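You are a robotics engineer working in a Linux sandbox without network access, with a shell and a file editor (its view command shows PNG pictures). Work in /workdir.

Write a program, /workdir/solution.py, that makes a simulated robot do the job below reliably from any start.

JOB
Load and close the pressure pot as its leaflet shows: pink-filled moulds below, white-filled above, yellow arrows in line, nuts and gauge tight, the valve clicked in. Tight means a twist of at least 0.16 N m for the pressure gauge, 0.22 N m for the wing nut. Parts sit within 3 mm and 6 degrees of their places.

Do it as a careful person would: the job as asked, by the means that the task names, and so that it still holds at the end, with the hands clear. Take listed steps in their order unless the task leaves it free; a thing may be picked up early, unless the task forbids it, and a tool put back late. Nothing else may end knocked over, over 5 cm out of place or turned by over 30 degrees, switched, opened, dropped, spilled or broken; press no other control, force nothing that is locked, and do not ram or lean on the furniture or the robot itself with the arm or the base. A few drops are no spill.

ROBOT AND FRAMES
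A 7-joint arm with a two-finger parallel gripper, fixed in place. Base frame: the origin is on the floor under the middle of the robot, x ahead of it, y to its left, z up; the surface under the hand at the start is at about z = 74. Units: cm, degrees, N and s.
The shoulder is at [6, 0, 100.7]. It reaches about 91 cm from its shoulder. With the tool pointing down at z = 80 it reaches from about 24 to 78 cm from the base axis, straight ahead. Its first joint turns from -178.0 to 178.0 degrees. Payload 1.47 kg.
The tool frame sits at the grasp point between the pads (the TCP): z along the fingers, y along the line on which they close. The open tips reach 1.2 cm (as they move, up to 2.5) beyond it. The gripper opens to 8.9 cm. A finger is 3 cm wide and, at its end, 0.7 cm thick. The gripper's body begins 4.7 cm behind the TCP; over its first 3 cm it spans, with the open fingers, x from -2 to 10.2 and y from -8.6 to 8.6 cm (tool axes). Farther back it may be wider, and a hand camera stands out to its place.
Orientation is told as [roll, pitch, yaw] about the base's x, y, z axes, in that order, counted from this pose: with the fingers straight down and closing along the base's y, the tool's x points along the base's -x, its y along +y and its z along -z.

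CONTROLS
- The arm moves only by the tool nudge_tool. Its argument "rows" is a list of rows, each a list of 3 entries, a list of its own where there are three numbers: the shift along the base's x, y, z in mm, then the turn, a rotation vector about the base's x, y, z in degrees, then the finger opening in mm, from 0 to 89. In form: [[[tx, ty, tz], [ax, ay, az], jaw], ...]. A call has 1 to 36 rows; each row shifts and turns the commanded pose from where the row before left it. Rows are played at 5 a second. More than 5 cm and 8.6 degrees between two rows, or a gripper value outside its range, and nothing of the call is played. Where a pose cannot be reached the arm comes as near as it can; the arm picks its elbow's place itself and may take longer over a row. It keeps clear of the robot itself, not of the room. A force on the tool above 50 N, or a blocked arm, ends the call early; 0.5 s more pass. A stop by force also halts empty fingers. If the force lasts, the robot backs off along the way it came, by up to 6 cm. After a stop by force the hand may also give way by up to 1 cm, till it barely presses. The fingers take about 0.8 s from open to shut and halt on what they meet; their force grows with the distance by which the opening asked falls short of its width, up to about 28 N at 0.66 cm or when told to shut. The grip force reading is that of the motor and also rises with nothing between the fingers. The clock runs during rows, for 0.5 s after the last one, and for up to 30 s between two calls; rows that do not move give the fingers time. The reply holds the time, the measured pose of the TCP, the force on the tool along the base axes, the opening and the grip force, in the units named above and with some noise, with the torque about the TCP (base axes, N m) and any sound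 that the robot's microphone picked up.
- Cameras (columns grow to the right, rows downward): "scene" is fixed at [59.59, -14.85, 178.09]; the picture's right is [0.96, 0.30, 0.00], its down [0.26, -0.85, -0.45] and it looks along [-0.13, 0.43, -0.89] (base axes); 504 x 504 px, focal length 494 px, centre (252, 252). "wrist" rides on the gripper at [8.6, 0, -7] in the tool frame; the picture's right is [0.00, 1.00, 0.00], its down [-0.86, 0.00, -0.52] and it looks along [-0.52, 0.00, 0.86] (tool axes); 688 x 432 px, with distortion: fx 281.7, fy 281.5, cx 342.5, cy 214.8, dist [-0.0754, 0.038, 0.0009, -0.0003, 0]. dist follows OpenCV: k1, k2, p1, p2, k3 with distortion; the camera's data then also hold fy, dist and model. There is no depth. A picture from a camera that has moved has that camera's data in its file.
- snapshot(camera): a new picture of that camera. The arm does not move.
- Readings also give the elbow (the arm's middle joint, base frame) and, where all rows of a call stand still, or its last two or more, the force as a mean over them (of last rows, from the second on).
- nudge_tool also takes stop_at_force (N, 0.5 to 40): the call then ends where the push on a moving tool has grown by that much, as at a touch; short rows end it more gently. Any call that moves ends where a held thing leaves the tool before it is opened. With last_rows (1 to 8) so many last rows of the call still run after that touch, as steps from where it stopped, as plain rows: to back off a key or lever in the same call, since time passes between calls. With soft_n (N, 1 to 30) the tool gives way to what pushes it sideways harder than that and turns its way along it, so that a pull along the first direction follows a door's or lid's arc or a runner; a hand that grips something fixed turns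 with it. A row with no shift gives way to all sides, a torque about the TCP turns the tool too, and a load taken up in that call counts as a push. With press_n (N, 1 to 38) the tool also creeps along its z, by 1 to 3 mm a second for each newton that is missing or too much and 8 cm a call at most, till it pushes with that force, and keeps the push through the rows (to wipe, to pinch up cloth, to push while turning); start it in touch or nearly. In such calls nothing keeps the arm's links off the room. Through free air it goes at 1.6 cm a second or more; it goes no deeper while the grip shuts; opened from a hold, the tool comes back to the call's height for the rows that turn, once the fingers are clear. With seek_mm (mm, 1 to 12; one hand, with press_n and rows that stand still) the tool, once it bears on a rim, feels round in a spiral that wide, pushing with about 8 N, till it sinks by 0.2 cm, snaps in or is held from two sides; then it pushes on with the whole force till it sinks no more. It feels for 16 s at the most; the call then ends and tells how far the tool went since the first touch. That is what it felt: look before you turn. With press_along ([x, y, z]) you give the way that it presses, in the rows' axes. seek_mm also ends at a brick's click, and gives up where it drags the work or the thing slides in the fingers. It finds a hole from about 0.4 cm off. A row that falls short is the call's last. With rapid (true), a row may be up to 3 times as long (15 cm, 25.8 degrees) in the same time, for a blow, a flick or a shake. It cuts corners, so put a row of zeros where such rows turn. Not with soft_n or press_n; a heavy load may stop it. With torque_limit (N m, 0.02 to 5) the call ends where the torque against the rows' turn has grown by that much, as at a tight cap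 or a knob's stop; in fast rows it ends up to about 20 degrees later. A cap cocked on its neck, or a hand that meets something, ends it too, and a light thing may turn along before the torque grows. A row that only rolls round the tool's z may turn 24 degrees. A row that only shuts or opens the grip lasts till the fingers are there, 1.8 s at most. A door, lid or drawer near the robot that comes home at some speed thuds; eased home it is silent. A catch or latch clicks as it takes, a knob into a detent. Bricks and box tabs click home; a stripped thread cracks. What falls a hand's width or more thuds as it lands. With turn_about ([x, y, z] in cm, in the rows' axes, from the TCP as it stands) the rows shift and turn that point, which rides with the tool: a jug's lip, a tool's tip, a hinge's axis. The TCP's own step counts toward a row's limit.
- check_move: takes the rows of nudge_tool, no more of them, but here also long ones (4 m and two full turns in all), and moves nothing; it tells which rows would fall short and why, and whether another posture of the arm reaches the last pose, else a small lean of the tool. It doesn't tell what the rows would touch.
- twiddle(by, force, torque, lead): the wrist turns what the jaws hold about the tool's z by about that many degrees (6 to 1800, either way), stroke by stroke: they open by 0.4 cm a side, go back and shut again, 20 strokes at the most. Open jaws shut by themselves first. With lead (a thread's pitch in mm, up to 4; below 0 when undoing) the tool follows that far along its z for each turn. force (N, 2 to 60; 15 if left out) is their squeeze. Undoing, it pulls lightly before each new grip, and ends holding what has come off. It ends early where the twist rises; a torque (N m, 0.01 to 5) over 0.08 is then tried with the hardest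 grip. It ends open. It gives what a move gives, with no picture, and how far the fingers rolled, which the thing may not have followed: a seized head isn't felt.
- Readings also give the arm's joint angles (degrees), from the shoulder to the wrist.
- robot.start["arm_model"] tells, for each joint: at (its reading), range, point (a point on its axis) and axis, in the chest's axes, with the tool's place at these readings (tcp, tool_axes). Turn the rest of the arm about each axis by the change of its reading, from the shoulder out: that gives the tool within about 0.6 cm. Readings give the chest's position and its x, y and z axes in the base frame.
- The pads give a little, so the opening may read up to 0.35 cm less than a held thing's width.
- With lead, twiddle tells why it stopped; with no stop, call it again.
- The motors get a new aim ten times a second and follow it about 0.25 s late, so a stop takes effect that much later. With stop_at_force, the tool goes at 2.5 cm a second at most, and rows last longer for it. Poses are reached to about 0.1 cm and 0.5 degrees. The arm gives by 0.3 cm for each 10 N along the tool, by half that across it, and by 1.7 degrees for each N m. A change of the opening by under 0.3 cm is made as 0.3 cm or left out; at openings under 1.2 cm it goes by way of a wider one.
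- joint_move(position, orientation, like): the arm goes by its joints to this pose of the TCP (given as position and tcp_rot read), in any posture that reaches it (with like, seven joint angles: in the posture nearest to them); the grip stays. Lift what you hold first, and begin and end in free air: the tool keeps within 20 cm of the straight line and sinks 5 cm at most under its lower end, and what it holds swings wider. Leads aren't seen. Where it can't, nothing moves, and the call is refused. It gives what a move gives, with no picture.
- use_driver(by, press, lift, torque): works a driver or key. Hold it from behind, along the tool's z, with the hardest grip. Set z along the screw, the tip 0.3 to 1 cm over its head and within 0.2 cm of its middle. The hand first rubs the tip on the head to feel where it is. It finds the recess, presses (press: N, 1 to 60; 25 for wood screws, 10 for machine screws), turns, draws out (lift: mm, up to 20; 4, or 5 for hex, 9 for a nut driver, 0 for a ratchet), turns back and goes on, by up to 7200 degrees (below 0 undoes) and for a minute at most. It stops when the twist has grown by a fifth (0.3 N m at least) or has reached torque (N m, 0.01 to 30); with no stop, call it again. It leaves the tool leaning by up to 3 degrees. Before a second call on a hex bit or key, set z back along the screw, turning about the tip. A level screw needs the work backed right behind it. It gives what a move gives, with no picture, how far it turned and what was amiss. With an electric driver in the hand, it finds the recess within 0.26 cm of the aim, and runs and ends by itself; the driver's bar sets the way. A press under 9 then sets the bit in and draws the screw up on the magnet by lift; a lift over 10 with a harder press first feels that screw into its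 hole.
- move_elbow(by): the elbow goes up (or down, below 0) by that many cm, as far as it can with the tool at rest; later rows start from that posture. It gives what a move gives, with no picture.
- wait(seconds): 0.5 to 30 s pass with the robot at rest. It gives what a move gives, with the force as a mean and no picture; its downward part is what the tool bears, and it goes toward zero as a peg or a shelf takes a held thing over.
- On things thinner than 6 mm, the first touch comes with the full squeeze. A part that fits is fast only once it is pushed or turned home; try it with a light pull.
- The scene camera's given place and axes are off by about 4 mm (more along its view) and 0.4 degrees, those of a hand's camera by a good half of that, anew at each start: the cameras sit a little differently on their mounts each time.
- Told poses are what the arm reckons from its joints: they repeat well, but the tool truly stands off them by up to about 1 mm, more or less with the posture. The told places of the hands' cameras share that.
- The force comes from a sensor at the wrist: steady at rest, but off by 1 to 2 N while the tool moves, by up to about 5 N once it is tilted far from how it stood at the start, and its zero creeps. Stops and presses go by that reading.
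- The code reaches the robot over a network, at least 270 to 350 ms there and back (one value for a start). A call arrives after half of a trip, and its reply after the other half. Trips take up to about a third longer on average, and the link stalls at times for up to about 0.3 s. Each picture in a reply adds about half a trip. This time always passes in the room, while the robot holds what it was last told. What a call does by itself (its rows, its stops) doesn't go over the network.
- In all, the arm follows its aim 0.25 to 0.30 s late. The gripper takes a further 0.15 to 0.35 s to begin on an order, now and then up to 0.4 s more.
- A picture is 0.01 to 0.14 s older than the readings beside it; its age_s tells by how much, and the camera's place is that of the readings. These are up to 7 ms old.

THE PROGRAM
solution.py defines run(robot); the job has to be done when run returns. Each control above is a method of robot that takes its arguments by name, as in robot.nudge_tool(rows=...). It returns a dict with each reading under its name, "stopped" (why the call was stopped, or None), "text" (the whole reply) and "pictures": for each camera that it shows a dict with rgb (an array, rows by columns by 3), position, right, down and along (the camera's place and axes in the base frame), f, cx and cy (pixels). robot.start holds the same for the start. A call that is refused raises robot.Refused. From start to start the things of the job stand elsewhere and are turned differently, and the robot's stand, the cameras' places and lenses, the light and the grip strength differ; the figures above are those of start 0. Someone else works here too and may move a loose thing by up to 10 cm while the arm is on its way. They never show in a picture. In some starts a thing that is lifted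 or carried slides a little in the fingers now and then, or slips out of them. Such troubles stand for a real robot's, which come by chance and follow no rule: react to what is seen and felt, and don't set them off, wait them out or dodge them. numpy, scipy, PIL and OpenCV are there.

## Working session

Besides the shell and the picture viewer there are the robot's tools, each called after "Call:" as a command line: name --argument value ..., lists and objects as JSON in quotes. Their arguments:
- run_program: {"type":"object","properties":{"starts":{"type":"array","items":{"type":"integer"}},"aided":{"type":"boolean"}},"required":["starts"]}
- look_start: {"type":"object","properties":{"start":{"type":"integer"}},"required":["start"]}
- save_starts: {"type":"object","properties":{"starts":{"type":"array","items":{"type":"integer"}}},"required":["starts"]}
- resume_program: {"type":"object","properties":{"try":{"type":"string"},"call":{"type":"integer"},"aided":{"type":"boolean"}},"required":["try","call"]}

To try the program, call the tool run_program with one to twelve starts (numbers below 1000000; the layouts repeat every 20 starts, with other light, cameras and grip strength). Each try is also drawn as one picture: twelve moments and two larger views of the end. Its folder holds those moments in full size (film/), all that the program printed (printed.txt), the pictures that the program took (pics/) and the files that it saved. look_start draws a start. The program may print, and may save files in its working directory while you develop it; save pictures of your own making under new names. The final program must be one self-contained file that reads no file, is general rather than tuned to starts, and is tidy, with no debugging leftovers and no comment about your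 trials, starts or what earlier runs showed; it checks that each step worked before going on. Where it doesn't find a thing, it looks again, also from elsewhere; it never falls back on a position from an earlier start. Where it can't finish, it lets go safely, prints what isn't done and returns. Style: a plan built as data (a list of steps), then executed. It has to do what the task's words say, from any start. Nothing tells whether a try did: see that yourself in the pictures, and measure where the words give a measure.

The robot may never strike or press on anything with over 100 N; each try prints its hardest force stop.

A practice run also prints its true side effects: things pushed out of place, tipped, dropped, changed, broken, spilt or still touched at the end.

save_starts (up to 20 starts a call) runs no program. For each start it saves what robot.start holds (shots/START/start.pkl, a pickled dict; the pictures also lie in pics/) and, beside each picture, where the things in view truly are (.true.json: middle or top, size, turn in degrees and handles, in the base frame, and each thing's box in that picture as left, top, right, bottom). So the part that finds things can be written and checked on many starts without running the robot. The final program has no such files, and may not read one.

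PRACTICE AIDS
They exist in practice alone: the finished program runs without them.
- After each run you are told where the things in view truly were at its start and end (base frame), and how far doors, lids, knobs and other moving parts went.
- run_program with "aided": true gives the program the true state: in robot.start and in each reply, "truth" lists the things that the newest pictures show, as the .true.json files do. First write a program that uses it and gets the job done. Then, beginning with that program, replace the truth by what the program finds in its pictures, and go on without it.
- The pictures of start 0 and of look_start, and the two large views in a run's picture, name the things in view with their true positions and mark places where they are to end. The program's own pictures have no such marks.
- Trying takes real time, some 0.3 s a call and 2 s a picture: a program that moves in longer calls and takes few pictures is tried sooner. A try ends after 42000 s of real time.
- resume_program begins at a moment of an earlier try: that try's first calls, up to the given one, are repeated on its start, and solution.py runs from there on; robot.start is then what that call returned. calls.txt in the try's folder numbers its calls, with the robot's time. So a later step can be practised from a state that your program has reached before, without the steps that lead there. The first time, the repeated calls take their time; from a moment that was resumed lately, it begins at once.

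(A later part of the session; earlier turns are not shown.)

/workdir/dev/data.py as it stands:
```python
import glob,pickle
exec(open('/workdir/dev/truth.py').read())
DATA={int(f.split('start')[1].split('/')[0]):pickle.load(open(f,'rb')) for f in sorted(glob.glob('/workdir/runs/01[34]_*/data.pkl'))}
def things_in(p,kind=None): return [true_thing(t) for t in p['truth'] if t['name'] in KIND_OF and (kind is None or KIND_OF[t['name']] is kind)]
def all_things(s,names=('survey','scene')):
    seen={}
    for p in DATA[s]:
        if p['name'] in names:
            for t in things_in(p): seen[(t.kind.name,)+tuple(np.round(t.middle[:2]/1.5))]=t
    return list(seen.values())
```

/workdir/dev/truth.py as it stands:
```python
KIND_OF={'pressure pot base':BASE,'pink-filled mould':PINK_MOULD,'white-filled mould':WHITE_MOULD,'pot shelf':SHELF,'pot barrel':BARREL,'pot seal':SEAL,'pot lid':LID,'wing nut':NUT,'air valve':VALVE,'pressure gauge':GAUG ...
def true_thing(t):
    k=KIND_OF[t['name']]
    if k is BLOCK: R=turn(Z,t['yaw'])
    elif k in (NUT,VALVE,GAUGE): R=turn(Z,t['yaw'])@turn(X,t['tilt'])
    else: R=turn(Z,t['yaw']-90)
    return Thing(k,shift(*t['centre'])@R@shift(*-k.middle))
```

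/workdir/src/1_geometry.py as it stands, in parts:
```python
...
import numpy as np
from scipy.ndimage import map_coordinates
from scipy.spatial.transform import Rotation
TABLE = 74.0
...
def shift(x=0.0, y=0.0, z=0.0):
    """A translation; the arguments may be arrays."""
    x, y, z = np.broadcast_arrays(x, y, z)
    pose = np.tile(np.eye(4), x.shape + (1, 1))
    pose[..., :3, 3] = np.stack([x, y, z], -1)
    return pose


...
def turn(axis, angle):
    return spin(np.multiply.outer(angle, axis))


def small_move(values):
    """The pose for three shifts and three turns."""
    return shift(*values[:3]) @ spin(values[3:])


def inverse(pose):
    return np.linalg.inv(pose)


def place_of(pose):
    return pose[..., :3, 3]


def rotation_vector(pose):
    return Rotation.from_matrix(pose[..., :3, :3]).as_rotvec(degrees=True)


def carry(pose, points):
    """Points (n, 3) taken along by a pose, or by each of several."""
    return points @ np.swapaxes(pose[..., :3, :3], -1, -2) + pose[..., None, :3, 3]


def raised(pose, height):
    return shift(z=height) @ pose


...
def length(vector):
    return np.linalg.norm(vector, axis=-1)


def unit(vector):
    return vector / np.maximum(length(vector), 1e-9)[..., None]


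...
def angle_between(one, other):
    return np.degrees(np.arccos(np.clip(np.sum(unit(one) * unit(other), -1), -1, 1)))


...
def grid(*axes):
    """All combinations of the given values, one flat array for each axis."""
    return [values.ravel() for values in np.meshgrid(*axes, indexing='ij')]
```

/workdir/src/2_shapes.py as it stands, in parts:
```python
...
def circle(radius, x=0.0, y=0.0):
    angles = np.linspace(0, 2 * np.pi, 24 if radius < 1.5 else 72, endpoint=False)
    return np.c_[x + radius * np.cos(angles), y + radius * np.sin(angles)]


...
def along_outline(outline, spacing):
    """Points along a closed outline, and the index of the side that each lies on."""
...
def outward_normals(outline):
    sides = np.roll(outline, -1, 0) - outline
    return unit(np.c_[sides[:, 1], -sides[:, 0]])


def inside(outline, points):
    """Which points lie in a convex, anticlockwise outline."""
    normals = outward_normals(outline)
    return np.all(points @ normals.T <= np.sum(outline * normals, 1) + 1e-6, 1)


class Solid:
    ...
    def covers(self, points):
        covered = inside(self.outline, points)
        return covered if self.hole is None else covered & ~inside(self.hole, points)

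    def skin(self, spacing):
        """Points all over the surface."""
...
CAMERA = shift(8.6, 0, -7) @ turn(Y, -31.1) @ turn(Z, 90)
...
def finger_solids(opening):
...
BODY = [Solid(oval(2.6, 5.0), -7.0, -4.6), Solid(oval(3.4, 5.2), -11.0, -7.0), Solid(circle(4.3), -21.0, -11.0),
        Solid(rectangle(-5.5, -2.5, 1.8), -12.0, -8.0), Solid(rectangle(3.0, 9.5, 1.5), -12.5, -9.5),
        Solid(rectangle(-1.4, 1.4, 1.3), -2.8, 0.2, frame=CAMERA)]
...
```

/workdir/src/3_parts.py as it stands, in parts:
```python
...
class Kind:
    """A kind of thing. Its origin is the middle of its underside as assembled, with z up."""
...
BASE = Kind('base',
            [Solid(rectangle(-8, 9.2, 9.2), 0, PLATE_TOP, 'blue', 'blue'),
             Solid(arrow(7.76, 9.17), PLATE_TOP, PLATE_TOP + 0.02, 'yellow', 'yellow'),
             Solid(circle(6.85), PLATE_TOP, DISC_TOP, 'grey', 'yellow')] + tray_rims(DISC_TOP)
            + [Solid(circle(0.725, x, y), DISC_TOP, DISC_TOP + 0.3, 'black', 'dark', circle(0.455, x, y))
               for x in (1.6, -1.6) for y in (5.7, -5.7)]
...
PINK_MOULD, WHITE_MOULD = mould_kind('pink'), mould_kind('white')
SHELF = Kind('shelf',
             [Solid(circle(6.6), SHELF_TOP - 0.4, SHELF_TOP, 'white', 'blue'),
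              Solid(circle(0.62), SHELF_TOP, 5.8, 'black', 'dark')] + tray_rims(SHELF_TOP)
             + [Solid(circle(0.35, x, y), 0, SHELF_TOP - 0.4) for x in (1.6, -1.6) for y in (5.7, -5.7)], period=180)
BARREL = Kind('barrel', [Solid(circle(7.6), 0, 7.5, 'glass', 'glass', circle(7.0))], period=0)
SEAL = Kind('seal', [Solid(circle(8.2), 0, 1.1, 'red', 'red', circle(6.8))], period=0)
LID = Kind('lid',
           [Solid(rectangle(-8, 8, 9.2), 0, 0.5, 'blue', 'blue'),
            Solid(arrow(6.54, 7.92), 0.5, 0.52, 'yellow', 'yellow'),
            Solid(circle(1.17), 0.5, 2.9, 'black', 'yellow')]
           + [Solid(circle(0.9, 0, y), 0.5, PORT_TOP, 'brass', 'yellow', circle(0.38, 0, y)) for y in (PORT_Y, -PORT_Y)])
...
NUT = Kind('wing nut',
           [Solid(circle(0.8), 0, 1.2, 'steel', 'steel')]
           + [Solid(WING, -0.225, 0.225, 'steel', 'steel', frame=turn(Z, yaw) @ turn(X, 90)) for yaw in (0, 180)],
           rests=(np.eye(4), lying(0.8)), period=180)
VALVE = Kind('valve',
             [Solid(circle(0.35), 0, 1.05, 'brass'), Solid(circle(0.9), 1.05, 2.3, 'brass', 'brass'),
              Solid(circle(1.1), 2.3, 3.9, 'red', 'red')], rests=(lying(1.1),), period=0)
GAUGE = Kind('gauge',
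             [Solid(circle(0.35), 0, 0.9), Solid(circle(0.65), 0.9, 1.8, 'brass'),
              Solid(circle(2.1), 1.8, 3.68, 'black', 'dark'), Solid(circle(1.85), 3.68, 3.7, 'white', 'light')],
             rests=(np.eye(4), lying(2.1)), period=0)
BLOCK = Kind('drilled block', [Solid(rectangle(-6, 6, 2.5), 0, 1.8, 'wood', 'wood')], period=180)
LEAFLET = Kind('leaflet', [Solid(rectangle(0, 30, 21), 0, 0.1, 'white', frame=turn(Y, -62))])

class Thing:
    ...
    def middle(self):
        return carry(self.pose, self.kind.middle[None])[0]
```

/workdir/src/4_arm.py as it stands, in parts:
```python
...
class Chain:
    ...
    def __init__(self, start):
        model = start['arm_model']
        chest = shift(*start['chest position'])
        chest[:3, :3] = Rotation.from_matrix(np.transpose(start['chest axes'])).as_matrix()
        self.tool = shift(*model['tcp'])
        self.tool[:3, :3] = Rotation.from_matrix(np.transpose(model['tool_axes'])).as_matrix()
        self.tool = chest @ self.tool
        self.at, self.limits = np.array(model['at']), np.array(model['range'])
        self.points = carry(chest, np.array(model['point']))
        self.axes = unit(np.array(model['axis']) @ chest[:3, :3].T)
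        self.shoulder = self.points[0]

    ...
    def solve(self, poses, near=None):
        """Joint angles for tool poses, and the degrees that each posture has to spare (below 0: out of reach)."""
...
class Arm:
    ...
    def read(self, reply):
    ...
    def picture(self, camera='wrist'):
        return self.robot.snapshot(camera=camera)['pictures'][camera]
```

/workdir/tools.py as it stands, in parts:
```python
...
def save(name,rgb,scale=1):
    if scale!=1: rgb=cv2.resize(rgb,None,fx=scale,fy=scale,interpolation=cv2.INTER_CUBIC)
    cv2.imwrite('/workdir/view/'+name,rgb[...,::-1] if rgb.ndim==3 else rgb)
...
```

```bash
cd /workdir; cat > src/5_vision.py <<'E'
# ---------------------------------------------------------------- seeing

# Each colour as (low, high, softness) of log red/green, log blue/green and log brightness, counted from the table's.
COLOURS = {
    'table': ((-0.008, 0.015, 0.012), (-0.025, 0.02, 0.025), (-0.9, 0.5, 0.2)),
    'steel': ((-0.09, -0.03, 0.02), (0.085, 0.19, 0.03), (-0.9, 0.7, 0.2)),
    'glass': ((-0.08, -0.028, 0.01), (-0.02, 0.045, 0.015), (-0.5, 0.5, 0.2)),
    'white': ((-0.09, 0.0, 0.03), (0.08, 0.2, 0.03), (-0.1, 1.0, 0.15)),
    'grey': ((-0.11, -0.04, 0.04), (0.1, 0.2, 0.04), (-0.6, 0.6, 0.2)),
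    'black': ((-0.2, 0.05, 0.06), (0.0, 0.3, 0.08), (-4.0, -0.8, 0.3)),
    'blue': ((-0.6, -0.2, 0.05), (0.38, 0.8, 0.08), (-1.5, 0.4, 0.2)),
    'magenta': ((0.4, 1.4, 0.15), (0.6, 1.6, 0.15), (-1.6, 0.4, 0.2)),
    'pink': ((0.17, 0.4, 0.06), (0.18, 0.36, 0.06), (-0.4, 0.6, 0.2)),
    'red': ((0.5, 1.4, 0.15), (-0.2, 0.12, 0.08), (-1.6, 0.3, 0.2)),
    'yellow': ((0.0, 0.18, 0.08), (-1.5, -0.4, 0.15), (-0.6, 0.5, 0.2)),
    'brass': ((0.0, 0.3, 0.1), (-1.3, -0.35, 0.12), (-1.6, 0.5, 0.2)),
    'wood': ((0.14, 0.24, 0.03), (-0.32, -0.15, 0.04), (-1.1, 0.0, 0.2)),
}
# Each edge channel as weights of red, green and blue, scaled so that a clear edge is a step of about 1.
CHANNELS = {
    'blue': (-3, 0, 3), 'yellow': (1.5, 1.5, -3), 'magenta': (1.5, -3, 1.5), 'green': (-1, 2, -1), 'red': (3, -3, 0),
    'dark': (-1, -1, -1), 'light': (1, 1, 1), 'steel': (-10, 0, 10), 'glass': (-30, 25, 5), 'wood': (5, 0, -5),
}


def tones(rgb):
    level = np.log(cv2.GaussianBlur(rgb.astype(np.float32), (0, 0), 0.9) + 8)
    return np.dstack([level[..., 0] - level[..., 1], level[..., 2] - level[..., 1], np.log(np.exp(level).mean(2))])


def table_tone(pictures):
    """The commonest bright colour in the pictures, which is the table's."""
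    pixels = np.vstack([tones(picture['rgb'])[:260:2, ::2].reshape(-1, 3) for picture in pictures])
    pixels = pixels[pixels[:, 2] > np.median(pixels[:, 2]) - 0.5]
    counts, reds, blues = np.histogram2d(pixels[:, 0], pixels[:, 1], 200, [(-0.4, 0.6), (-0.7, 0.3)])
    red, blue = np.unravel_index(cv2.GaussianBlur(counts, (0, 0), 1.5).argmax(), counts.shape)
    return np.median(pixels[length(pixels[:, :2] - [reds[red], blues[blue]]) < 0.025], 0)


class Eye:
    """What is learnt about the wrist camera: the table's colour in it, and how far it sits off its told place."""

    def __init__(self, pictures):
        self.table_tone = table_tone(pictures)
        tint = np.exp([self.table_tone[0], 0, self.table_tone[1]])
        self.table_rgb = (tint / tint.mean() * np.exp(self.table_tone[2]) - 8).astype(np.float32)
        self.mount = np.eye(4)


class View:
    """One picture of the wrist camera."""

    def __init__(self, picture, eye, opening):
        self.picture, self.eye, self.cache = picture, eye, {}
        self.told = shift(*picture['position'])
        axes = np.transpose([picture['right'], picture['down'], picture['along']])
        self.told[:3, :3] = Rotation.from_matrix(axes).as_matrix()
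        self.tones = tones(picture['rgb']) - eye.table_tone
        self.open = self.unhidden(opening)

    @property
    def camera(self):
        return self.told @ self.eye.mount

    def pixels(self, local):
        """Where points given in the camera's axes show in the picture."""
        lens = self.picture
        k1, k2, p1, p2, k3 = lens['dist']
        depth = np.maximum(local[..., 2], 0.01)
        x, y = np.clip(local[..., 0] / depth, -3, 3), np.clip(local[..., 1] / depth, -3, 3)
        r = x * x + y * y
        gain = 1 + r * (k1 + r * (k2 + r * k3))
        return np.stack([lens['cx'] + lens['f'] * (x * gain + 2 * p1 * x * y + p2 * (r + 2 * x * x)),
                         lens['cy'] + lens['fy'] * (y * gain + 2 * p2 * x * y + p1 * (r + 2 * y * y))], -1)

    def project(self, points):
        return self.pixels(carry(inverse(self.camera), points))

    def unhidden(self, opening):
        """1 where the hand does not hide the scene."""
        hand = np.zeros(self.tones.shape[:2], np.uint8)
        for solid in finger_solids(opening) + BODY[:1]:
            corners = self.pixels(carry(inverse(CAMERA @ self.eye.mount), solid.skin(2.0)))
            cv2.fillConvexPoly(hand, cv2.convexHull(np.clip(corners, -2000, 2000).astype(np.int32)), 1)
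        hand = cv2.dilate(hand, np.ones((7, 7)))
        hand[:3] = hand[-3:] = hand[:, :3] = hand[:, -3:] = 1
        return 1 - hand.astype(np.float32)

    def likeness(self, colour):
        if colour not in self.cache:
            low, high, softness = np.transpose(COLOURS[colour])
            excess = np.maximum(np.maximum(low - self.tones, self.tones - high), 0) / softness
            self.cache[colour] = (np.exp(-0.5 * np.sum(excess ** 2, 2)) * self.open).astype(np.float32)
        return self.cache[colour]

    def channel(self, name):
        if (name,) not in self.cache:
            plain = self.picture['rgb'] / self.eye.table_rgb @ np.array(CHANNELS[name], np.float32)
            self.cache[name,] = cv2.GaussianBlur(plain, (0, 0), 1.5 if name == 'glass' else 0.7)
        return self.cache[name,]


@lru_cache(None)
def top_marks(kind, rest):
    """What a resting thing shows from above: for each colour, the points that have it."""
    cell = 0.1 if kind.radius < 5 else 0.2
    solids = [solid for solid in kind.solids if solid.colour]
    skins = [carry(kind.rests[rest] @ shift(*-kind.middle * [1, 1, 0]), solid.skin(0.7 * cell)) for solid in solids]
    points, owner = np.vstack(skins), np.repeat(np.arange(len(skins)), [len(skin) for skin in skins])
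    order = np.argsort(points[:, 2], kind='stable')
    half = int((np.abs(points[:, :2]).max() + 2) / cell)
    rows, columns = np.transpose(np.round(points[order, :2] / cell).astype(int) + half)
    top, height = np.full((2 * half + 1,) * 2, -1), np.zeros((2 * half + 1,) * 2)
    top[rows, columns], height[rows, columns] = owner[order], points[order, 2]
    gap, nearest = distance_transform_edt(~binary_fill_holes(top >= 0), cell, return_indices=True)
    names = np.where(top >= 0, np.array([solid.colour for solid in solids])[top], '')
    names = np.where((gap > 0.2) & (gap < 0.7 + kind.radius / 15), 'table', names)
    height = height[tuple(nearest)]
    spots = np.dstack([(np.indices(top.shape).transpose(1, 2, 0) - half) * cell, height])
    return {name: spots[(names == name) & (height < 8)] for name in np.unique(names) if name}


class TopMap:
    """Several views laid over each other as a map seen from above, for any colour and height."""

    def __init__(self, views, low, high, cell):
        self.views, self.low, self.cell = views, np.array(low[:2], float), cell
        self.spots = np.stack(np.meshgrid(*[np.arange(a, b, cell) for a, b in zip(low[:2], high[:2])], indexing='ij'), -1)
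        self.pixels, self.layers = {}, {}

    def layer(self, colour, height):
        if height not in self.pixels:
            points = np.dstack([self.spots, np.full(self.spots.shape[:2], TABLE + height)])
            self.pixels[height] = [view.project(points.reshape(-1, 3)).reshape(self.spots.shape).astype(np.float32)
                                   for view in self.views]
        if (colour, height) not in self.layers:
            pairs = list(zip(self.views, self.pixels[height]))
            seen = sum(cv2.remap(view.open, at, None, cv2.INTER_LINEAR) for view, at in pairs)
            alike = sum(cv2.remap(view.likeness(colour), at, None, cv2.INTER_LINEAR) for view, at in pairs)
            self.layers[colour, height] = (alike + 0.002) / (seen + 0.01)
        return self.layers[colour, height]

    def share(self, colour, points):
        """For each spot of the map, how well the points have the colour if they are put there."""
        half = int(np.abs(points[:, :2]).max() / self.cell) + 1
        index = np.round(points[:, :2] / self.cell).astype(int) + half
        spacing = 0.4 if np.ptp(points[:, 2]) < 3 else 2.0
        levels = np.round(points[:, 2] / spacing) * spacing
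        total = 0
        for level in np.unique(levels):
            kernel = np.zeros((2 * half + 1,) * 2, np.float32)
            np.add.at(kernel, tuple(index[levels == level].T), 1 / len(points))
            total = total + cv2.filter2D(self.layer(colour, round(level, 1)), -1, kernel, borderType=cv2.BORDER_CONSTANT)
        return total

    def search(self, kind, count=1, floor=0.0, yaws=None):
        """The best places for a kind of thing that rests `floor` over the table, as (score, pose)."""
        best = np.zeros(self.spots.shape[:2], np.float32)
        choice, trials = np.zeros(best.shape, int), []
        for rest, lie in enumerate(kind.rests):
            period = kind.period if abs(lie[2, 2]) > 0.9 else 360
            step = np.clip(150 * self.cell / kind.radius, 3, 15)
            for yaw in np.linspace(0, period, int(period / step) + 1, endpoint=False) if yaws is None else yaws:
                move = shift(z=floor) @ turn(Z, yaw)
                shares = [self.share(colour, carry(move, points)) for colour, points in top_marks(kind, rest).items()]
                score = np.exp(np.mean(np.log(np.maximum(shares, 0) + 0.01), 0))
                choice[score > best], best = len(trials), np.maximum(best, score)
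                trials.append(move @ lie @ shift(*-kind.middle * [1, 1, 0]))
        found = []
        for _ in range(count):
            spot = np.unravel_index(best.argmax(), best.shape)
            found.append((float(best[spot]), shift(*self.spots[spot], TABLE) @ trials[choice[spot]]))
            best[length(self.spots - self.spots[spot]) < 2.5 + kind.radius / 4] = 0
        return found


Edges = namedtuple('Edges', 'points tangents face_a face_b outward channel')


@lru_cache(None)
def edges_of(kind):
    """Samples of a kind's edges. One shows as an outline where just one of its two faces looks at the camera."""
    pieces = []
    for solid in (solid for solid in kind.solids if solid.edge):
        thick = solid.z1 - solid.z0 > 0.05
        for line, sign in ((solid.outline, 1), (solid.hole, -1)):
            if line is None:
                continue
            normals = np.c_[sign * outward_normals(line), np.zeros(len(line))]
            flat, side = along_outline(line, min(0.6, kind.radius / 12))
            runs = np.cross(Z, normals[side])
            rows = [(np.c_[flat, np.full(len(flat), solid.z1)], runs, Z, normals[side] * thick, normals[side] + Z * thick)]
            if thick and sign > 0:
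                rows.append((np.c_[flat, np.full(len(flat), solid.z0)], runs, -Z, normals[side], normals[side] - Z))
                for z in np.arange(solid.z0 + 0.15, solid.z1 - 0.1, 0.2 if kind.radius < 4 else 0.6):
                    before = np.roll(normals, 1, 0)
                    rows.append((np.c_[line, np.full(len(line), z)], Z, before, normals, before + normals))
            elif thick:
                rows.append((np.c_[flat, np.full(len(flat), solid.z0)], runs, normals[side], 0 * Z, normals[side]))
                rows[0] = rows[0][:2] + (-normals[side], 0 * Z, normals[side])
            for points, *directions in rows:
                turned = [np.broadcast_to(d, points.shape) @ solid.frame[:3, :3].T for d in directions]
                buried = np.zeros(len(points), bool)
                beside = carry(solid.frame, points) + 0.08 * unit(turned[-1])
                for other in (o for o in kind.solids if o is not solid and o.colour == solid.colour):
                    local = carry(inverse(other.frame), beside)
                    buried |= other.covers(local[:, :2]) & (local[:, 2] > other.z0) & (local[:, 2] < other.z1)
                pieces.append([field[~buried] for field in [carry(solid.frame, points), *turned, np.full(len(points), solid.edge)]])
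    return Edges(*map(np.concatenate, zip(*pieces)))


def trace_edges(kind, pose, view, reach):
    """Looks for each outline sample within `reach` pixels of where the pose puts it.

    Gives the samples, where they were found, the normals of the search and the steps in brightness.
    """
    edges = edges_of(kind)
    sight = place_of(inverse(pose) @ view.camera) - edges.points
    shown = np.flatnonzero((np.sum(sight * edges.face_a, 1) > 0) != (np.sum(sight * edges.face_b, 1) > 0))
    at = view.project(carry(pose, edges.points[shown]))
    free = map_coordinates(view.open, at.T[::-1], order=0) > 0
    shown, at = shown[free], at[free]
    along = unit(view.project(carry(pose, edges.points[shown] + 0.01 * edges.tangents[shown])) - at)
    normals = along[:, ::-1] * [1, -1]
    normals *= np.sign(np.sum((view.project(carry(pose, edges.points[shown] + 0.01 * edges.outward[shown])) - at) * normals, 1))[:, None]
    offsets = np.arange(-reach - 1.5, reach + 1.51, 0.25)
    lines = at[:, None, None] + offsets[:, None, None] * normals[:, None, None] + np.array([-1.2, 0, 1.2])[:, None] * along[:, None, None]
    profiles = np.zeros((len(shown), len(offsets)))
    for name in np.unique(edges.channel[shown]):
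        mine = edges.channel[shown] == name
        profiles[mine] = map_coordinates(view.channel(name), np.moveaxis(lines[mine], -1, 0)[::-1], order=1, mode='nearest').mean(2)
    steps, offsets = profiles[:, :-10] - profiles[:, 10:], offsets[5:-5]
    peak = (steps * (1 - 0.3 * (offsets / reach) ** 2)).argmax(1) if len(shown) else np.zeros(0, int)
    near = np.exp(-0.5 * ((offsets - offsets[peak, None]) / 1.0) ** 2) * np.maximum(steps, 1e-6) ** 4
    found = at + (near @ offsets / near.sum(1))[:, None] * normals
    strength = np.where((peak > 0) & (peak < len(offsets) - 1), steps[np.arange(len(shown)), peak], 0)
    return edges.points[shown], found, normals, np.clip((strength - 0.1) / 0.3, 0, 1)


ON_TABLE = (1.0, 1.0, 0.0, 0.0, 0.0, 10.0)
FREE = (1.0, 1.0, 1.0, 8.0, 8.0, 10.0)
MOUNT_PLAY = (0.3, 0.3, 0.3, 0.3, 0.3, 0.3)


def fit_edges(kind, pose, views, play=ON_TABLE, pivot=None, reaches=(7, 4, 2.5, 2), calibrate=False):
    """Moves the pose till the kind's outlines lie on those in the views.

    `play` tells how far it may shift and turn along the axes of `pivot`; with `calibrate` the camera's mount
    is fitted too. Gives the pose and the share of the outline that the views confirm.
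    """
    pivot = shift(*carry(pose, kind.middle[None])[0]) if pivot is None else pivot
    eye, start = views[0].eye, inverse(pivot) @ pose
    scales = np.r_[play, MOUNT_PLAY if calibrate else ()]
    values = np.zeros(len(scales))

    def apply(values):
        if calibrate:
            eye.mount = small_move(values[6:] * scales[6:])
        return pivot @ small_move(values[:6] * scales[:6]) @ start

    def misses(values, traces):
        pose = apply(values)
        return np.concatenate([np.sum((view.project(carry(pose, points)) - found) * normals, 1)
                               for view, (points, found, normals, _) in zip(views, traces)])

    for reach in reaches:
        traces = [trace_edges(kind, apply(values), view, reach) for view in views]
        trust = np.concatenate([trace[3] for trace in traces])
        if len(trust) < 8:
            return pose, 0.0
        now = misses(values, traces)
        slopes = np.transpose([misses(values + 0.01 * probe, traces) - now for probe in np.eye(len(values))]) / 0.01
        change = np.zeros(len(values))
        for spread in np.geomspace(reach / 2, max(reach / 6, 0.5), 6):
            weights = trust / (1 + ((now + slopes @ change) / spread) ** 2)
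            change = -np.linalg.solve((slopes.T * weights) @ slopes + 2 * np.eye(len(values)), (slopes.T * weights) @ now + 2 * values)
        values = values + change
    support = np.mean(trust * (np.abs(misses(values, traces)) < 1.2))
    return apply(values), float(support)


E
sed -i 's/from scipy.ndimage import map_coordinates/from scipy.ndimage import binary_fill_holes, distance_transform_edt, map_coordinates/' src/1_geometry.py
sed -i "s/Solid(circle(0.9), 1.05, 2.3, 'brass', 'brass')/Solid(circle(0.9), 1.05, 2.3, 'brass', 'yellow')/; s/LEAFLET = Kind('leaflet', \[Solid(rectangle(0, 30, 21), 0, 0.1, 'white', frame/LEAFLET = Kind('leaflet', [Solid(rectangle(0, 30, 21), 0, 0.04, 'white', 'steel', frame/" src/3_parts.py
cat >> dev/data.py <<'E'
def views_of(s):
    D=[p for p in DATA[s] if p['name']!='scene']
    eye=Eye([p for p in D if p['name']=='survey']); V=[]
    for p in D:
        v=View(p,eye,p['w']); v.name=p['name']; V.append(v)
    return eye,V
def err(kind,pose,things):
    t=Thing(kind,pose); c=[o for o in things if o.kind is kind]
    if not c: return np.r_[99,99,99,99]
    o=min(c,key=lambda o:length(o.middle-t.middle))
    if kind.period==0: a=angle_between(o.pose[:3,2],pose[:3,2])
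    else: a=min((rotation_vector(pose@turn(Z,k)@inverse(o.pose)) for k in range(0,360,kind.period)),key=length); a=a[2] if length(a)<20 else length(a)
    return np.r_[t.middle-o.middle,a]
def overlay(view,items,gain=1.3,k=2):
    im=cv2.resize(np.clip(view.picture['rgb']*gain,0,255).astype(np.uint8),None,fx=k,fy=k,interpolation=cv2.INTER_CUBIC)
    for kind,pose in items:
        P,f,n,w=trace_edges(kind,pose,view,2)
        if not len(P): continue
        u=view.project(carry(pose,P)); m=np.abs(((u-f)*n).sum(1))
        for a,b,c in zip(u,w,m): cv2.circle(im,tuple(np.round((a+.5)*k-.5).astype(int).tolist()),1 if k>2 else 0,(0,255,0) if b>.5 and c<1.2 else (255,0,0),-1)
    return im
def crop(im,view,point,r,k=2):
    x,y=((view.project(np.array([point]))[0]+.5)*k).astype(int); im=cv2.copyMakeBorder(im,r,r,r,r,cv2.BORDER_CONSTANT); return im[max(y,0):y+2*r,max(x,0):x+2*r]
E
dev/v <<'E'
exec(open('dev/data.py').read())
for s in (1,3,9,13,18):
    t0=time.time(); eye,V=views_of(s); TH=all_things(s)
    m=TopMap([v for v in V if v.name=='survey'],(-20,-50),(105,100),0.4); out=[]
    for k,n in ((BASE,1),(LID,1),(SHELF,1),(BARREL,1),(SEAL,1),(PINK_MOULD,2),(WHITE_MOULD,2),(NUT,4),(VALVE,1),(GAUGE,1),(BLOCK,1)):
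        f=m.search(k,n+1); e=[err(k,p,TH) for _,p in f]
        out.append(k.name[:5]+' '+' '.join('%.2f'%sc+('' if length(x[:3])<.8 and abs(x[3])<15 else '(%.0f,%.0f)'%(length(x[:3]),x[3]) if length(x[:3])<3 else 'x') for (sc,_),x in zip(f,e)))
    print(s,round(time.time()-t0),' | '.join(out))
E
```

```text
1 11 base 0.76 0.35x | lid 0.76 0.28x | shelf 0.70 0.41x | barre 0.80 0.50x | seal 0.79 0.36x | pink- 0.67 0.57 0.50x | white 0.60 0.60 0.49x | wing  0.88 0.81 0.80 0.78 0.66x | valve 0.71(0,175) 0.40(2,117) | gauge 0.69 0.43x | drill 0.87 0.66x
3 10 base 0.79 0.34x | lid 0.76 0.36x | shelf 0.77 0.44x | barre 0.76 0.50x | seal 0.81 0.35x | pink- 0.62 0.54 0.49x | white 0.69 0.61 0.51x | wing  0.86 0.86 0.85 0.84 0.66x | valve 0.76(0,91) 0.44(1,149) | gauge 0.59 0.44x | drill 0.73 0.67x
9 10 base 0.75 0.36x | lid 0.76 0.29x | shelf 0.73 0.39x | barre 0.75 0.51x | seal 0.82 0.35x | pink- 0.73 0.59 0.47x | white 0.56 0.51 0.45x | wing  0.86 0.82 0.81 0.79 0.67x | valve 0.71(0,16) 0.45(1,56) | gauge 0.68 0.43x | drill 0.80 0.64x
13 9 base 0.81 0.34x | lid 0.77 0.42x | shelf 0.68 0.39x | barre 0.76 0.50x | seal 0.79 0.36x | pink- 0.70 0.61 0.54x | white 0.69 0.66 0.49x | wing  0.88 0.87 0.86 0.85 0.68x | valve 0.75 0.44(1,51) | gauge 0.74(0,172) 0.45x | drill 0.77 0.66x
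18 10 base 0.75 0.33x | lid 0.77 0.35x | shelf 0.70 0.46x | barre 0.72 0.48x | seal 0.81 0.35x | pink- 0.72 0.66 0.53x | white 0.66 0.62 0.51x | wing  0.83 0.83 0.83 0.82 0.65x | valve 0.71 0.37(1,90) | gauge 0.51(1,0) 0.47x | drill 0.64 0.62x
```

```bash
cd /workdir; cat >> dev/data.py <<'E'
def calibrated(s):
    eye,V=views_of(s); TH=all_things(s); B=[v for v in V if v.name=='base']
    b=[t for t in TH if t.kind is BASE][0].pose
    pose,sup=fit_edges(BASE,b,B,play=(1,1,.1,.1,.1,10),reaches=(8,6,4,2.5,2,2),calibrate=True)
    return eye,V,TH,pose,sup
E
dev/v <<'E'
exec(open('dev/data.py').read())
for s in DATA:
    t0=time.time(); eye,V,TH,pose,sup=calibrated(s)
    print(s,'%.1fs %.2f'%(time.time()-t0,sup),err(BASE,pose,TH).round(2),np.r_[place_of(eye.mount),rotation_vector(eye.mount)].round(2))
    if s==1:
        ims=[]
        v=[v for v in V if v.name=='base'][1]; ims.append(crop(overlay(v,[(BASE,pose)]),v,place_of(pose),230))
        for k in (LID,SHELF,BARREL,SEAL,PINK_MOULD,VALVE,GAUGE,NUT):
            v=[v for v in V if v.name==k.name][0]; c=place_of(v.camera)+v.camera[:3,2]*(v.camera[2,3]-75)/-v.camera[2,2]
            sc,p=TopMap([v],c-14,c+14,.2).search(k)[0]; p,sup=fit_edges(k,p,[v]); print(k.name,round(sc,2),round(sup,2),err(k,p,TH).round(2))
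            z=2 if k.radius>6 else 4 if k.radius>4 else 6
            ims.append(crop(overlay(v,[(k,p)],k=z),v,Thing(k,p).middle,230,z))
        T.save('a.png',T.grid(ims,3))
E
```

```text
13 0.7s 0.92 [ 0.05 -0.09 -0.04 -0.07] [ 0.04  0.05  0.14 -0.1   0.03  0.14]
1 0.7s 0.94 [ 0.06  0.06 -0.08  0.04] [-0.06  0.17 -0.11 -0.12  0.13  0.22]
lid 0.79 0.88 [ 0.04  0.12  0.05 -0.42]
shelf 0.83 0.99 [ 0.    0.06  0.   -0.11]
barrel 0.91 0.55 [-0.01  0.12  0.05  0.  ]
seal 0.92 0.67 [-0.    0.1   0.05  0.  ]
pink-filled mould 0.87 0.85 [-0.01  0.04  0.01  1.1 ]
valve 0.85 0.74 [9.0000e-02 5.0000e-02 0.0000e+00 1.7817e+02]
gauge 0.86 1.0 [-0.    0.12  0.05  0.  ]
wing nut 0.89 0.63 [-0.02  0.13  0.   -0.23]
11 0.7s 0.93 [-0.04 -0.1  -0.1   0.04] [-0.07 -0.03 -0.08 -0.07  0.35 -0.02]
17 0.6s 0.95 [-0.02 -0.02 -0.08 -0.25] [-0.1  -0.02  0.13  0.14  0.03 -0.05]
18 0.6s 0.92 [-0.1  -0.06 -0.11 -0.22] [-0.07  0.08 -0.26  0.15  0.07 -0.19]
2 0.6s 0.92 [ 0.02 -0.06 -0.09 -0.56] [-0.   -0.15 -0.44 -0.07 -0.05 -0.04]
3 0.6s 0.93 [-0.09 -0.03 -0.11 -0.46] [-0.07  0.22  0.06 -0.01 -0.08  0.02]
4 0.6s 0.94 [-0.15  0.08 -0.07  0.19] [-0.3  -0.1   0.   -0.17  0.35 -0.31]
5 0.6s 0.92 [ 0.02 -0.13 -0.07 -0.12] [-0.25  0.1   0.15 -0.19  0.06  0.33]
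7 0.6s 0.93 [-0.02  0.06 -0.1   0.28] [-0.03 -0.09 -0.53  0.27 -0.1  -0.1 ]
8 0.6s 0.92 [-0.05 -0.12 -0.08 -0.11] [-0.21  0.11 -0.08  0.01 -0.11 -0.11]
9 0.6s 0.92 [-0.12  0.01 -0.1   0.17] [ 0.06  0.02  0.08 -0.19  0.06 -0.03]
```

View /workdir/view/a.png

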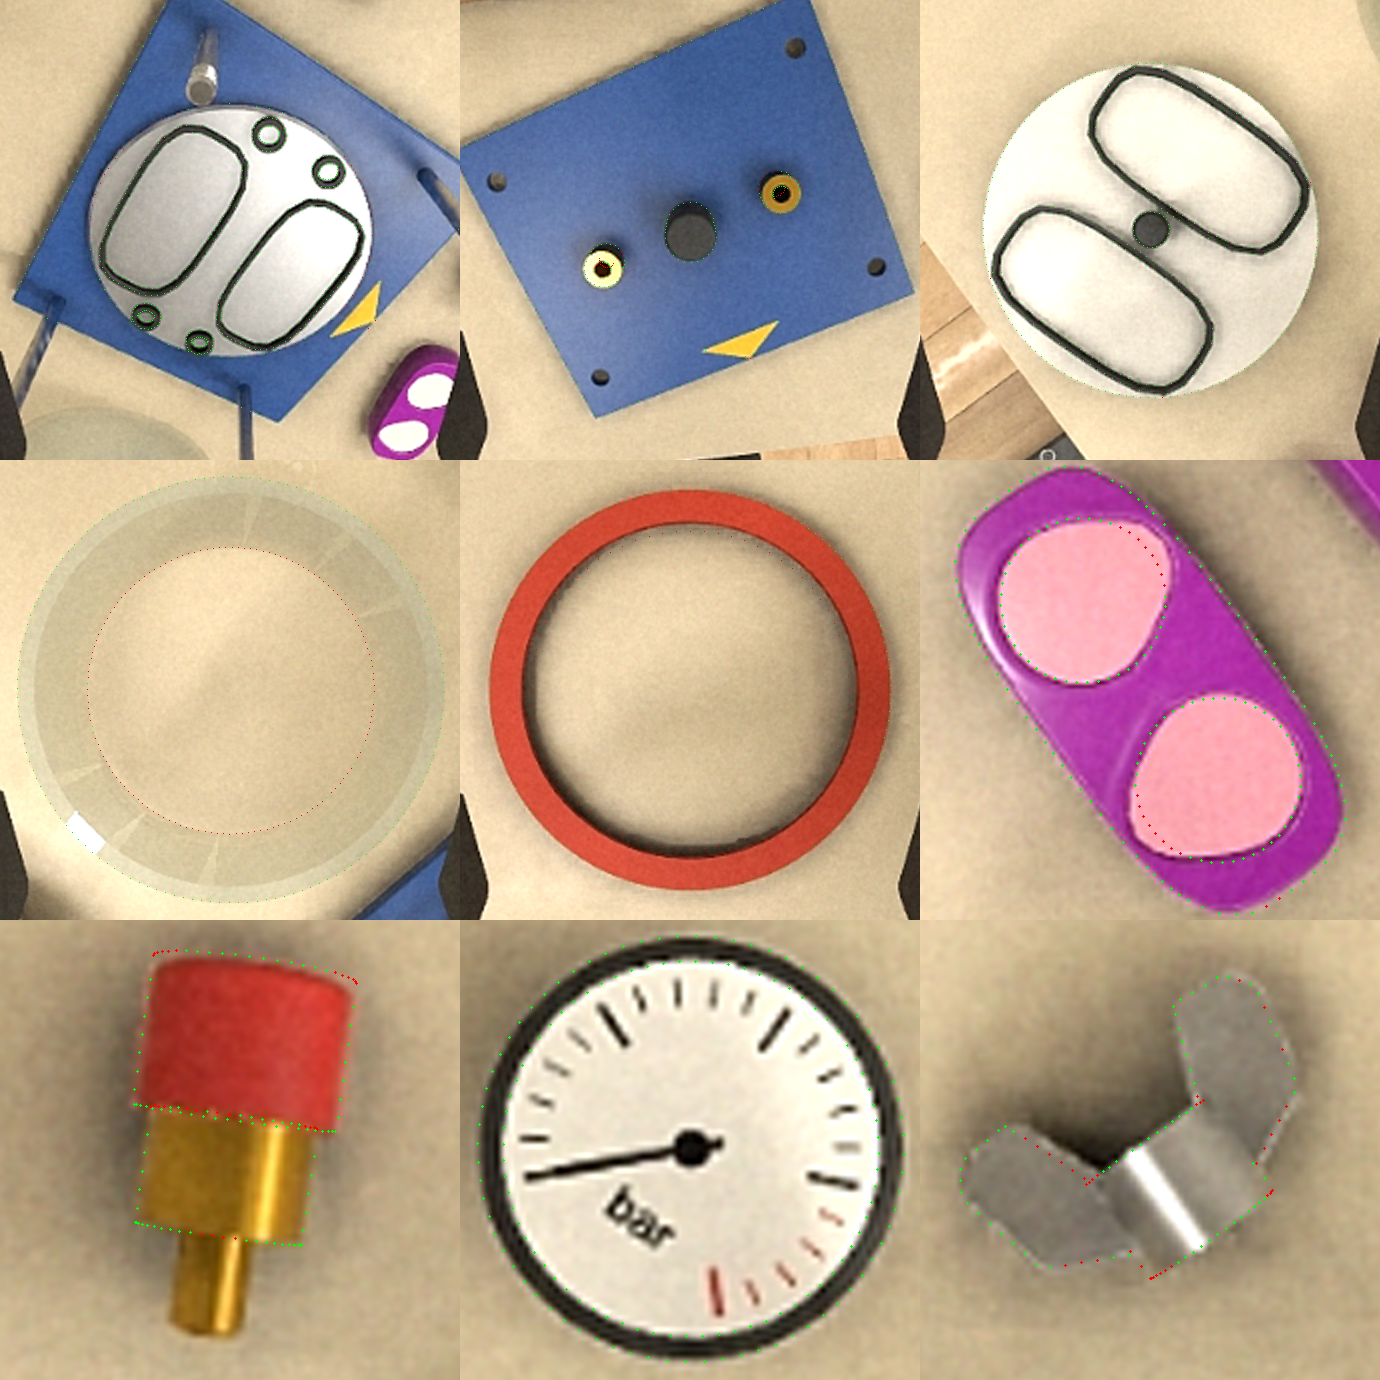

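```bash
cd /workdir; cat >> dev/data.py <<'E'
def regress(kind,obs,solids=None):
    from scipy.spatial import cKDTree
    for i,so in enumerate(kind.solids):
        if not so.edge or (solids and i not in solids): continue
        sub=Kind('x',[so]); sub.radius=kind.radius; E=edges_of(sub); tree=cKDTree(E.points); G={}
        for pose,v in obs:
            P,f,n,w=trace_edges(sub,pose,v,3)
            if not len(P): continue
            j=tree.query(P)[1]; L=carry(inverse(so.frame),P); O=E.outward[j]@so.frame[:3,:3]; O[:,2]=0; O=unit(O)@so.frame[:3,:3].T
            u=v.project(carry(pose,P)); J=[((v.project(carry(pose,P+.01*d))-u)*n).sum(1)/.01 for d in (O,so.frame[:3,2])]
            r=((f-u)*n).sum(1); inner=np.zeros(len(P),bool)
            if so.hole is not None: inner=inside(so.outline,L[:,:2]+.05*(O@so.frame[:3,:3])[:,:2])
            for a in range(len(P)):
                if w[a]>.5: G.setdefault(('in' if inner[a] else 'out','top' if abs(L[a,2]-so.z1)<1e-3 else 'bot' if abs(L[a,2]-so.z0)<1e-3 else 'side'),[]).append((J[0][a],J[1][a],r[a]))
        out=[]
        for k,g in sorted(G.items()):
            g=np.array(g); x=np.zeros(2)
            if len(g)<30: continue
            for _ in range(8):
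                w=1/(1+((g[:,2]-g[:,:2]@x)/.5)**2); x=np.linalg.solve((g[:,:2].T*w)@g[:,:2]+np.eye(2)*30,(g[:,:2].T*w)@g[:,2])
            out.append('%s-%s n%d dr%.2f dz%.2f s%.2f'%(*k,len(g),*x,np.median(np.abs(g[:,2]-g[:,:2]@x))))
        print(kind.name[:5],i,' | '.join(out))
def closeups(s,kind,V):
    for v in V:
        if v.name==kind.name:
            c=place_of(v.camera)+v.camera[:3,2]*(v.camera[2,3]-75)/-v.camera[2,2]; h=kind.radius+3
            yield v,TopMap([v],c-h,c+h,.2).search(kind)[0]
E
cat > /tmp/geo.py <<'E'
exec(open('dev/data.py').read())
from collections import defaultdict
O=defaultdict(list); dz=[]
for s in DATA:
    eye,V,TH,pose,sup=calibrated(s); dz.append(pose[2,3]-74)
    O[BASE]+=[(pose,v) for v in V if v.name=='base']
    SV=[v for v in V if v.name=='survey']
    for k in (LID,SHELF,BARREL,SEAL,PINK_MOULD,VALVE,GAUGE,NUT):
        for v,(sc,p) in closeups(s,k,V):
            vs=[v]+([w for w in V if w.name in('base','barrel','lid','shelf','seal') and w is not v] if k.radius>4 else [])
            p,sup=fit_edges(k,raised(p,dz[-1]*0),vs); O[k]+=[(p,w) for w in vs]
print(np.round(dz,2))
regress(BASE,O.pop(BASE),(0,1,2,3,5))
for k in O: regress(k,O[k],(0,1,2,3))
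E
dev/v < /tmp/geo.py
```

```text
[-0.04 -0.08 -0.1  -0.08 -0.11 -0.09 -0.11 -0.07 -0.07 -0.1  -0.08 -0.11]
base 0 out-bot n1138 dr-0.02 dz0.66 s0.29 | out-side n144 dr-0.12 dz0.00 s0.36 | out-top n5799 dr-0.01 dz-0.10 s0.17
base 1 out-top n1080 dr0.00 dz-0.05 s0.30
base 2 out-bot n682 dr0.15 dz0.20 s0.39 | out-side n58 dr0.16 dz-0.00 s0.26 | out-top n3040 dr0.14 dz-0.25 s0.44
base 3 in-bot n2772 dr0.01 dz0.05 s0.12 | in-top n1548 dr0.03 dz-0.08 s0.13 | out-bot n1500 dr0.03 dz0.04 s0.11 | out-side n120 dr0.02 dz-0.00 s0.16 | out-top n2820 dr0.02 dz0.03 s0.12
base 5 in-bot n744 dr0.01 dz0.03 s0.13 | in-top n696 dr0.02 dz0.01 s0.16 | out-bot n672 dr0.02 dz0.04 s0.12 | out-side n120 dr0.02 dz-0.00 s0.13 | out-top n768 dr0.03 dz-0.03 s0.17
lid 0 out-bot n1264 dr-0.04 dz0.36 s0.33 | out-side n53 dr-0.23 dz0.00 s0.62 | out-top n2235 dr-0.01 dz0.05 s0.26
lid 1 out-top n479 dr0.02 dz0.05 s0.53
lid 2 out-bot n140 dr0.02 dz0.07 s0.41 | out-side n79 dr0.01 dz0.00 s0.65 | out-top n305 dr0.02 dz-0.13 s0.36
lid 3 in-bot n179 dr-0.13 dz0.27 s0.71 | in-top n264 dr-0.00 dz0.17 s0.41 | out-bot n301 dr-0.12 dz0.00 s0.37 | out-side n105 dr-0.03 dz0.00 s0.43 | out-top n332 dr-0.01 dz0.02 s0.37
shelf 0 out-bot n2613 dr-0.04 dz0.16 s0.59 | out-side n79 dr-0.01 dz-0.00 s0.40 | out-top n3598 dr0.01 dz0.00 s0.37
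shelf 1 out-bot n396 dr0.01 dz0.02 s0.38 | out-side n287 dr0.01 dz-0.00 s0.43 | out-top n534 dr0.02 dz-0.14 s0.38
shelf 2 in-bot n2012 dr0.02 dz0.00 s0.35 | in-top n1670 dr0.03 dz-0.06 s0.29 | out-bot n1667 dr0.01 dz-0.01 s0.28 | out-side n103 dr0.00 dz-0.00 s0.33 | out-top n1948 dr0.00 dz0.06 s0.35
shelf 3 in-bot n1637 dr0.02 dz0.01 s0.30 | in-top n1394 dr0.01 dz-0.02 s0.30 | out-bot n1366 dr0.03 dz0.02 s0.30 | out-side n84 dr0.01 dz-0.00 s0.31 | out-top n1629 dr-0.01 dz0.06 s0.35
barre 0 in-bot n6401 dr-0.02 dz0.06 s0.66 | in-top n6651 dr0.01 dz-0.03 s0.35 | out-bot n2704 dr0.01 dz0.15 s0.70 | out-side n1735 dr-0.04 dz0.00 s0.77 | out-top n11757 dr0.00 dz-0.01 s0.33
seal 0 in-bot n777 dr-0.11 dz0.47 s0.11 | in-top n1143 dr-0.08 dz-0.04 s0.28 | out-bot n2416 dr-0.04 dz-0.02 s0.35 | out-side n122 dr-0.02 dz0.00 s0.30 | out-top n2833 dr0.01 dz-0.05 s0.29
pink- 0 out-bot n1357 dr-0.08 dz0.04 s0.45 | out-side n303 dr-0.05 dz0.00 s0.48 | out-top n2893 dr-0.04 dz-0.03 s0.55
pink- 1 out-top n2281 dr0.04 dz-0.03 s0.58
pink- 2 out-top n2230 dr0.03 dz-0.04 s0.48
valve 1 out-bot n450 dr-0.11 dz0.03 s0.22 | out-side n237 dr-0.04 dz-0.00 s0.15 | out-top n190 dr-0.11 dz-0.03 s0.58
valve 2 out-bot n536 dr-0.04 dz0.01 s0.25 | out-side n336 dr-0.02 dz0.00 s0.11 | out-top n574 dr-0.13 dz-0.05 s0.30
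gauge 2 out-top n787 dr-0.01 dz-0.01 s0.05
gauge 3 out-top n783 dr0.01 dz-0.00 s0.04
wing  0 out-bot n1934 dr-0.21 dz-0.02 s0.31 | out-side n375 dr-0.04 dz-0.00 s1.36 | out-top n1348 dr-0.10 dz0.01 s0.16
wing  1 out-bot n1778 dr0.06 dz0.17 s0.38 | out-side n168 dr-0.02 dz-0.00 s0.45 | out-top n1106 dr0.09 dz-0.49 s0.58
wing  2 out-bot n1056 dr0.08 dz0.46 s0.56 | out-side n162 dr-0.01 dz0.00 s0.49 | out-top n1809 dr0.05 dz-0.19 s0.41
```

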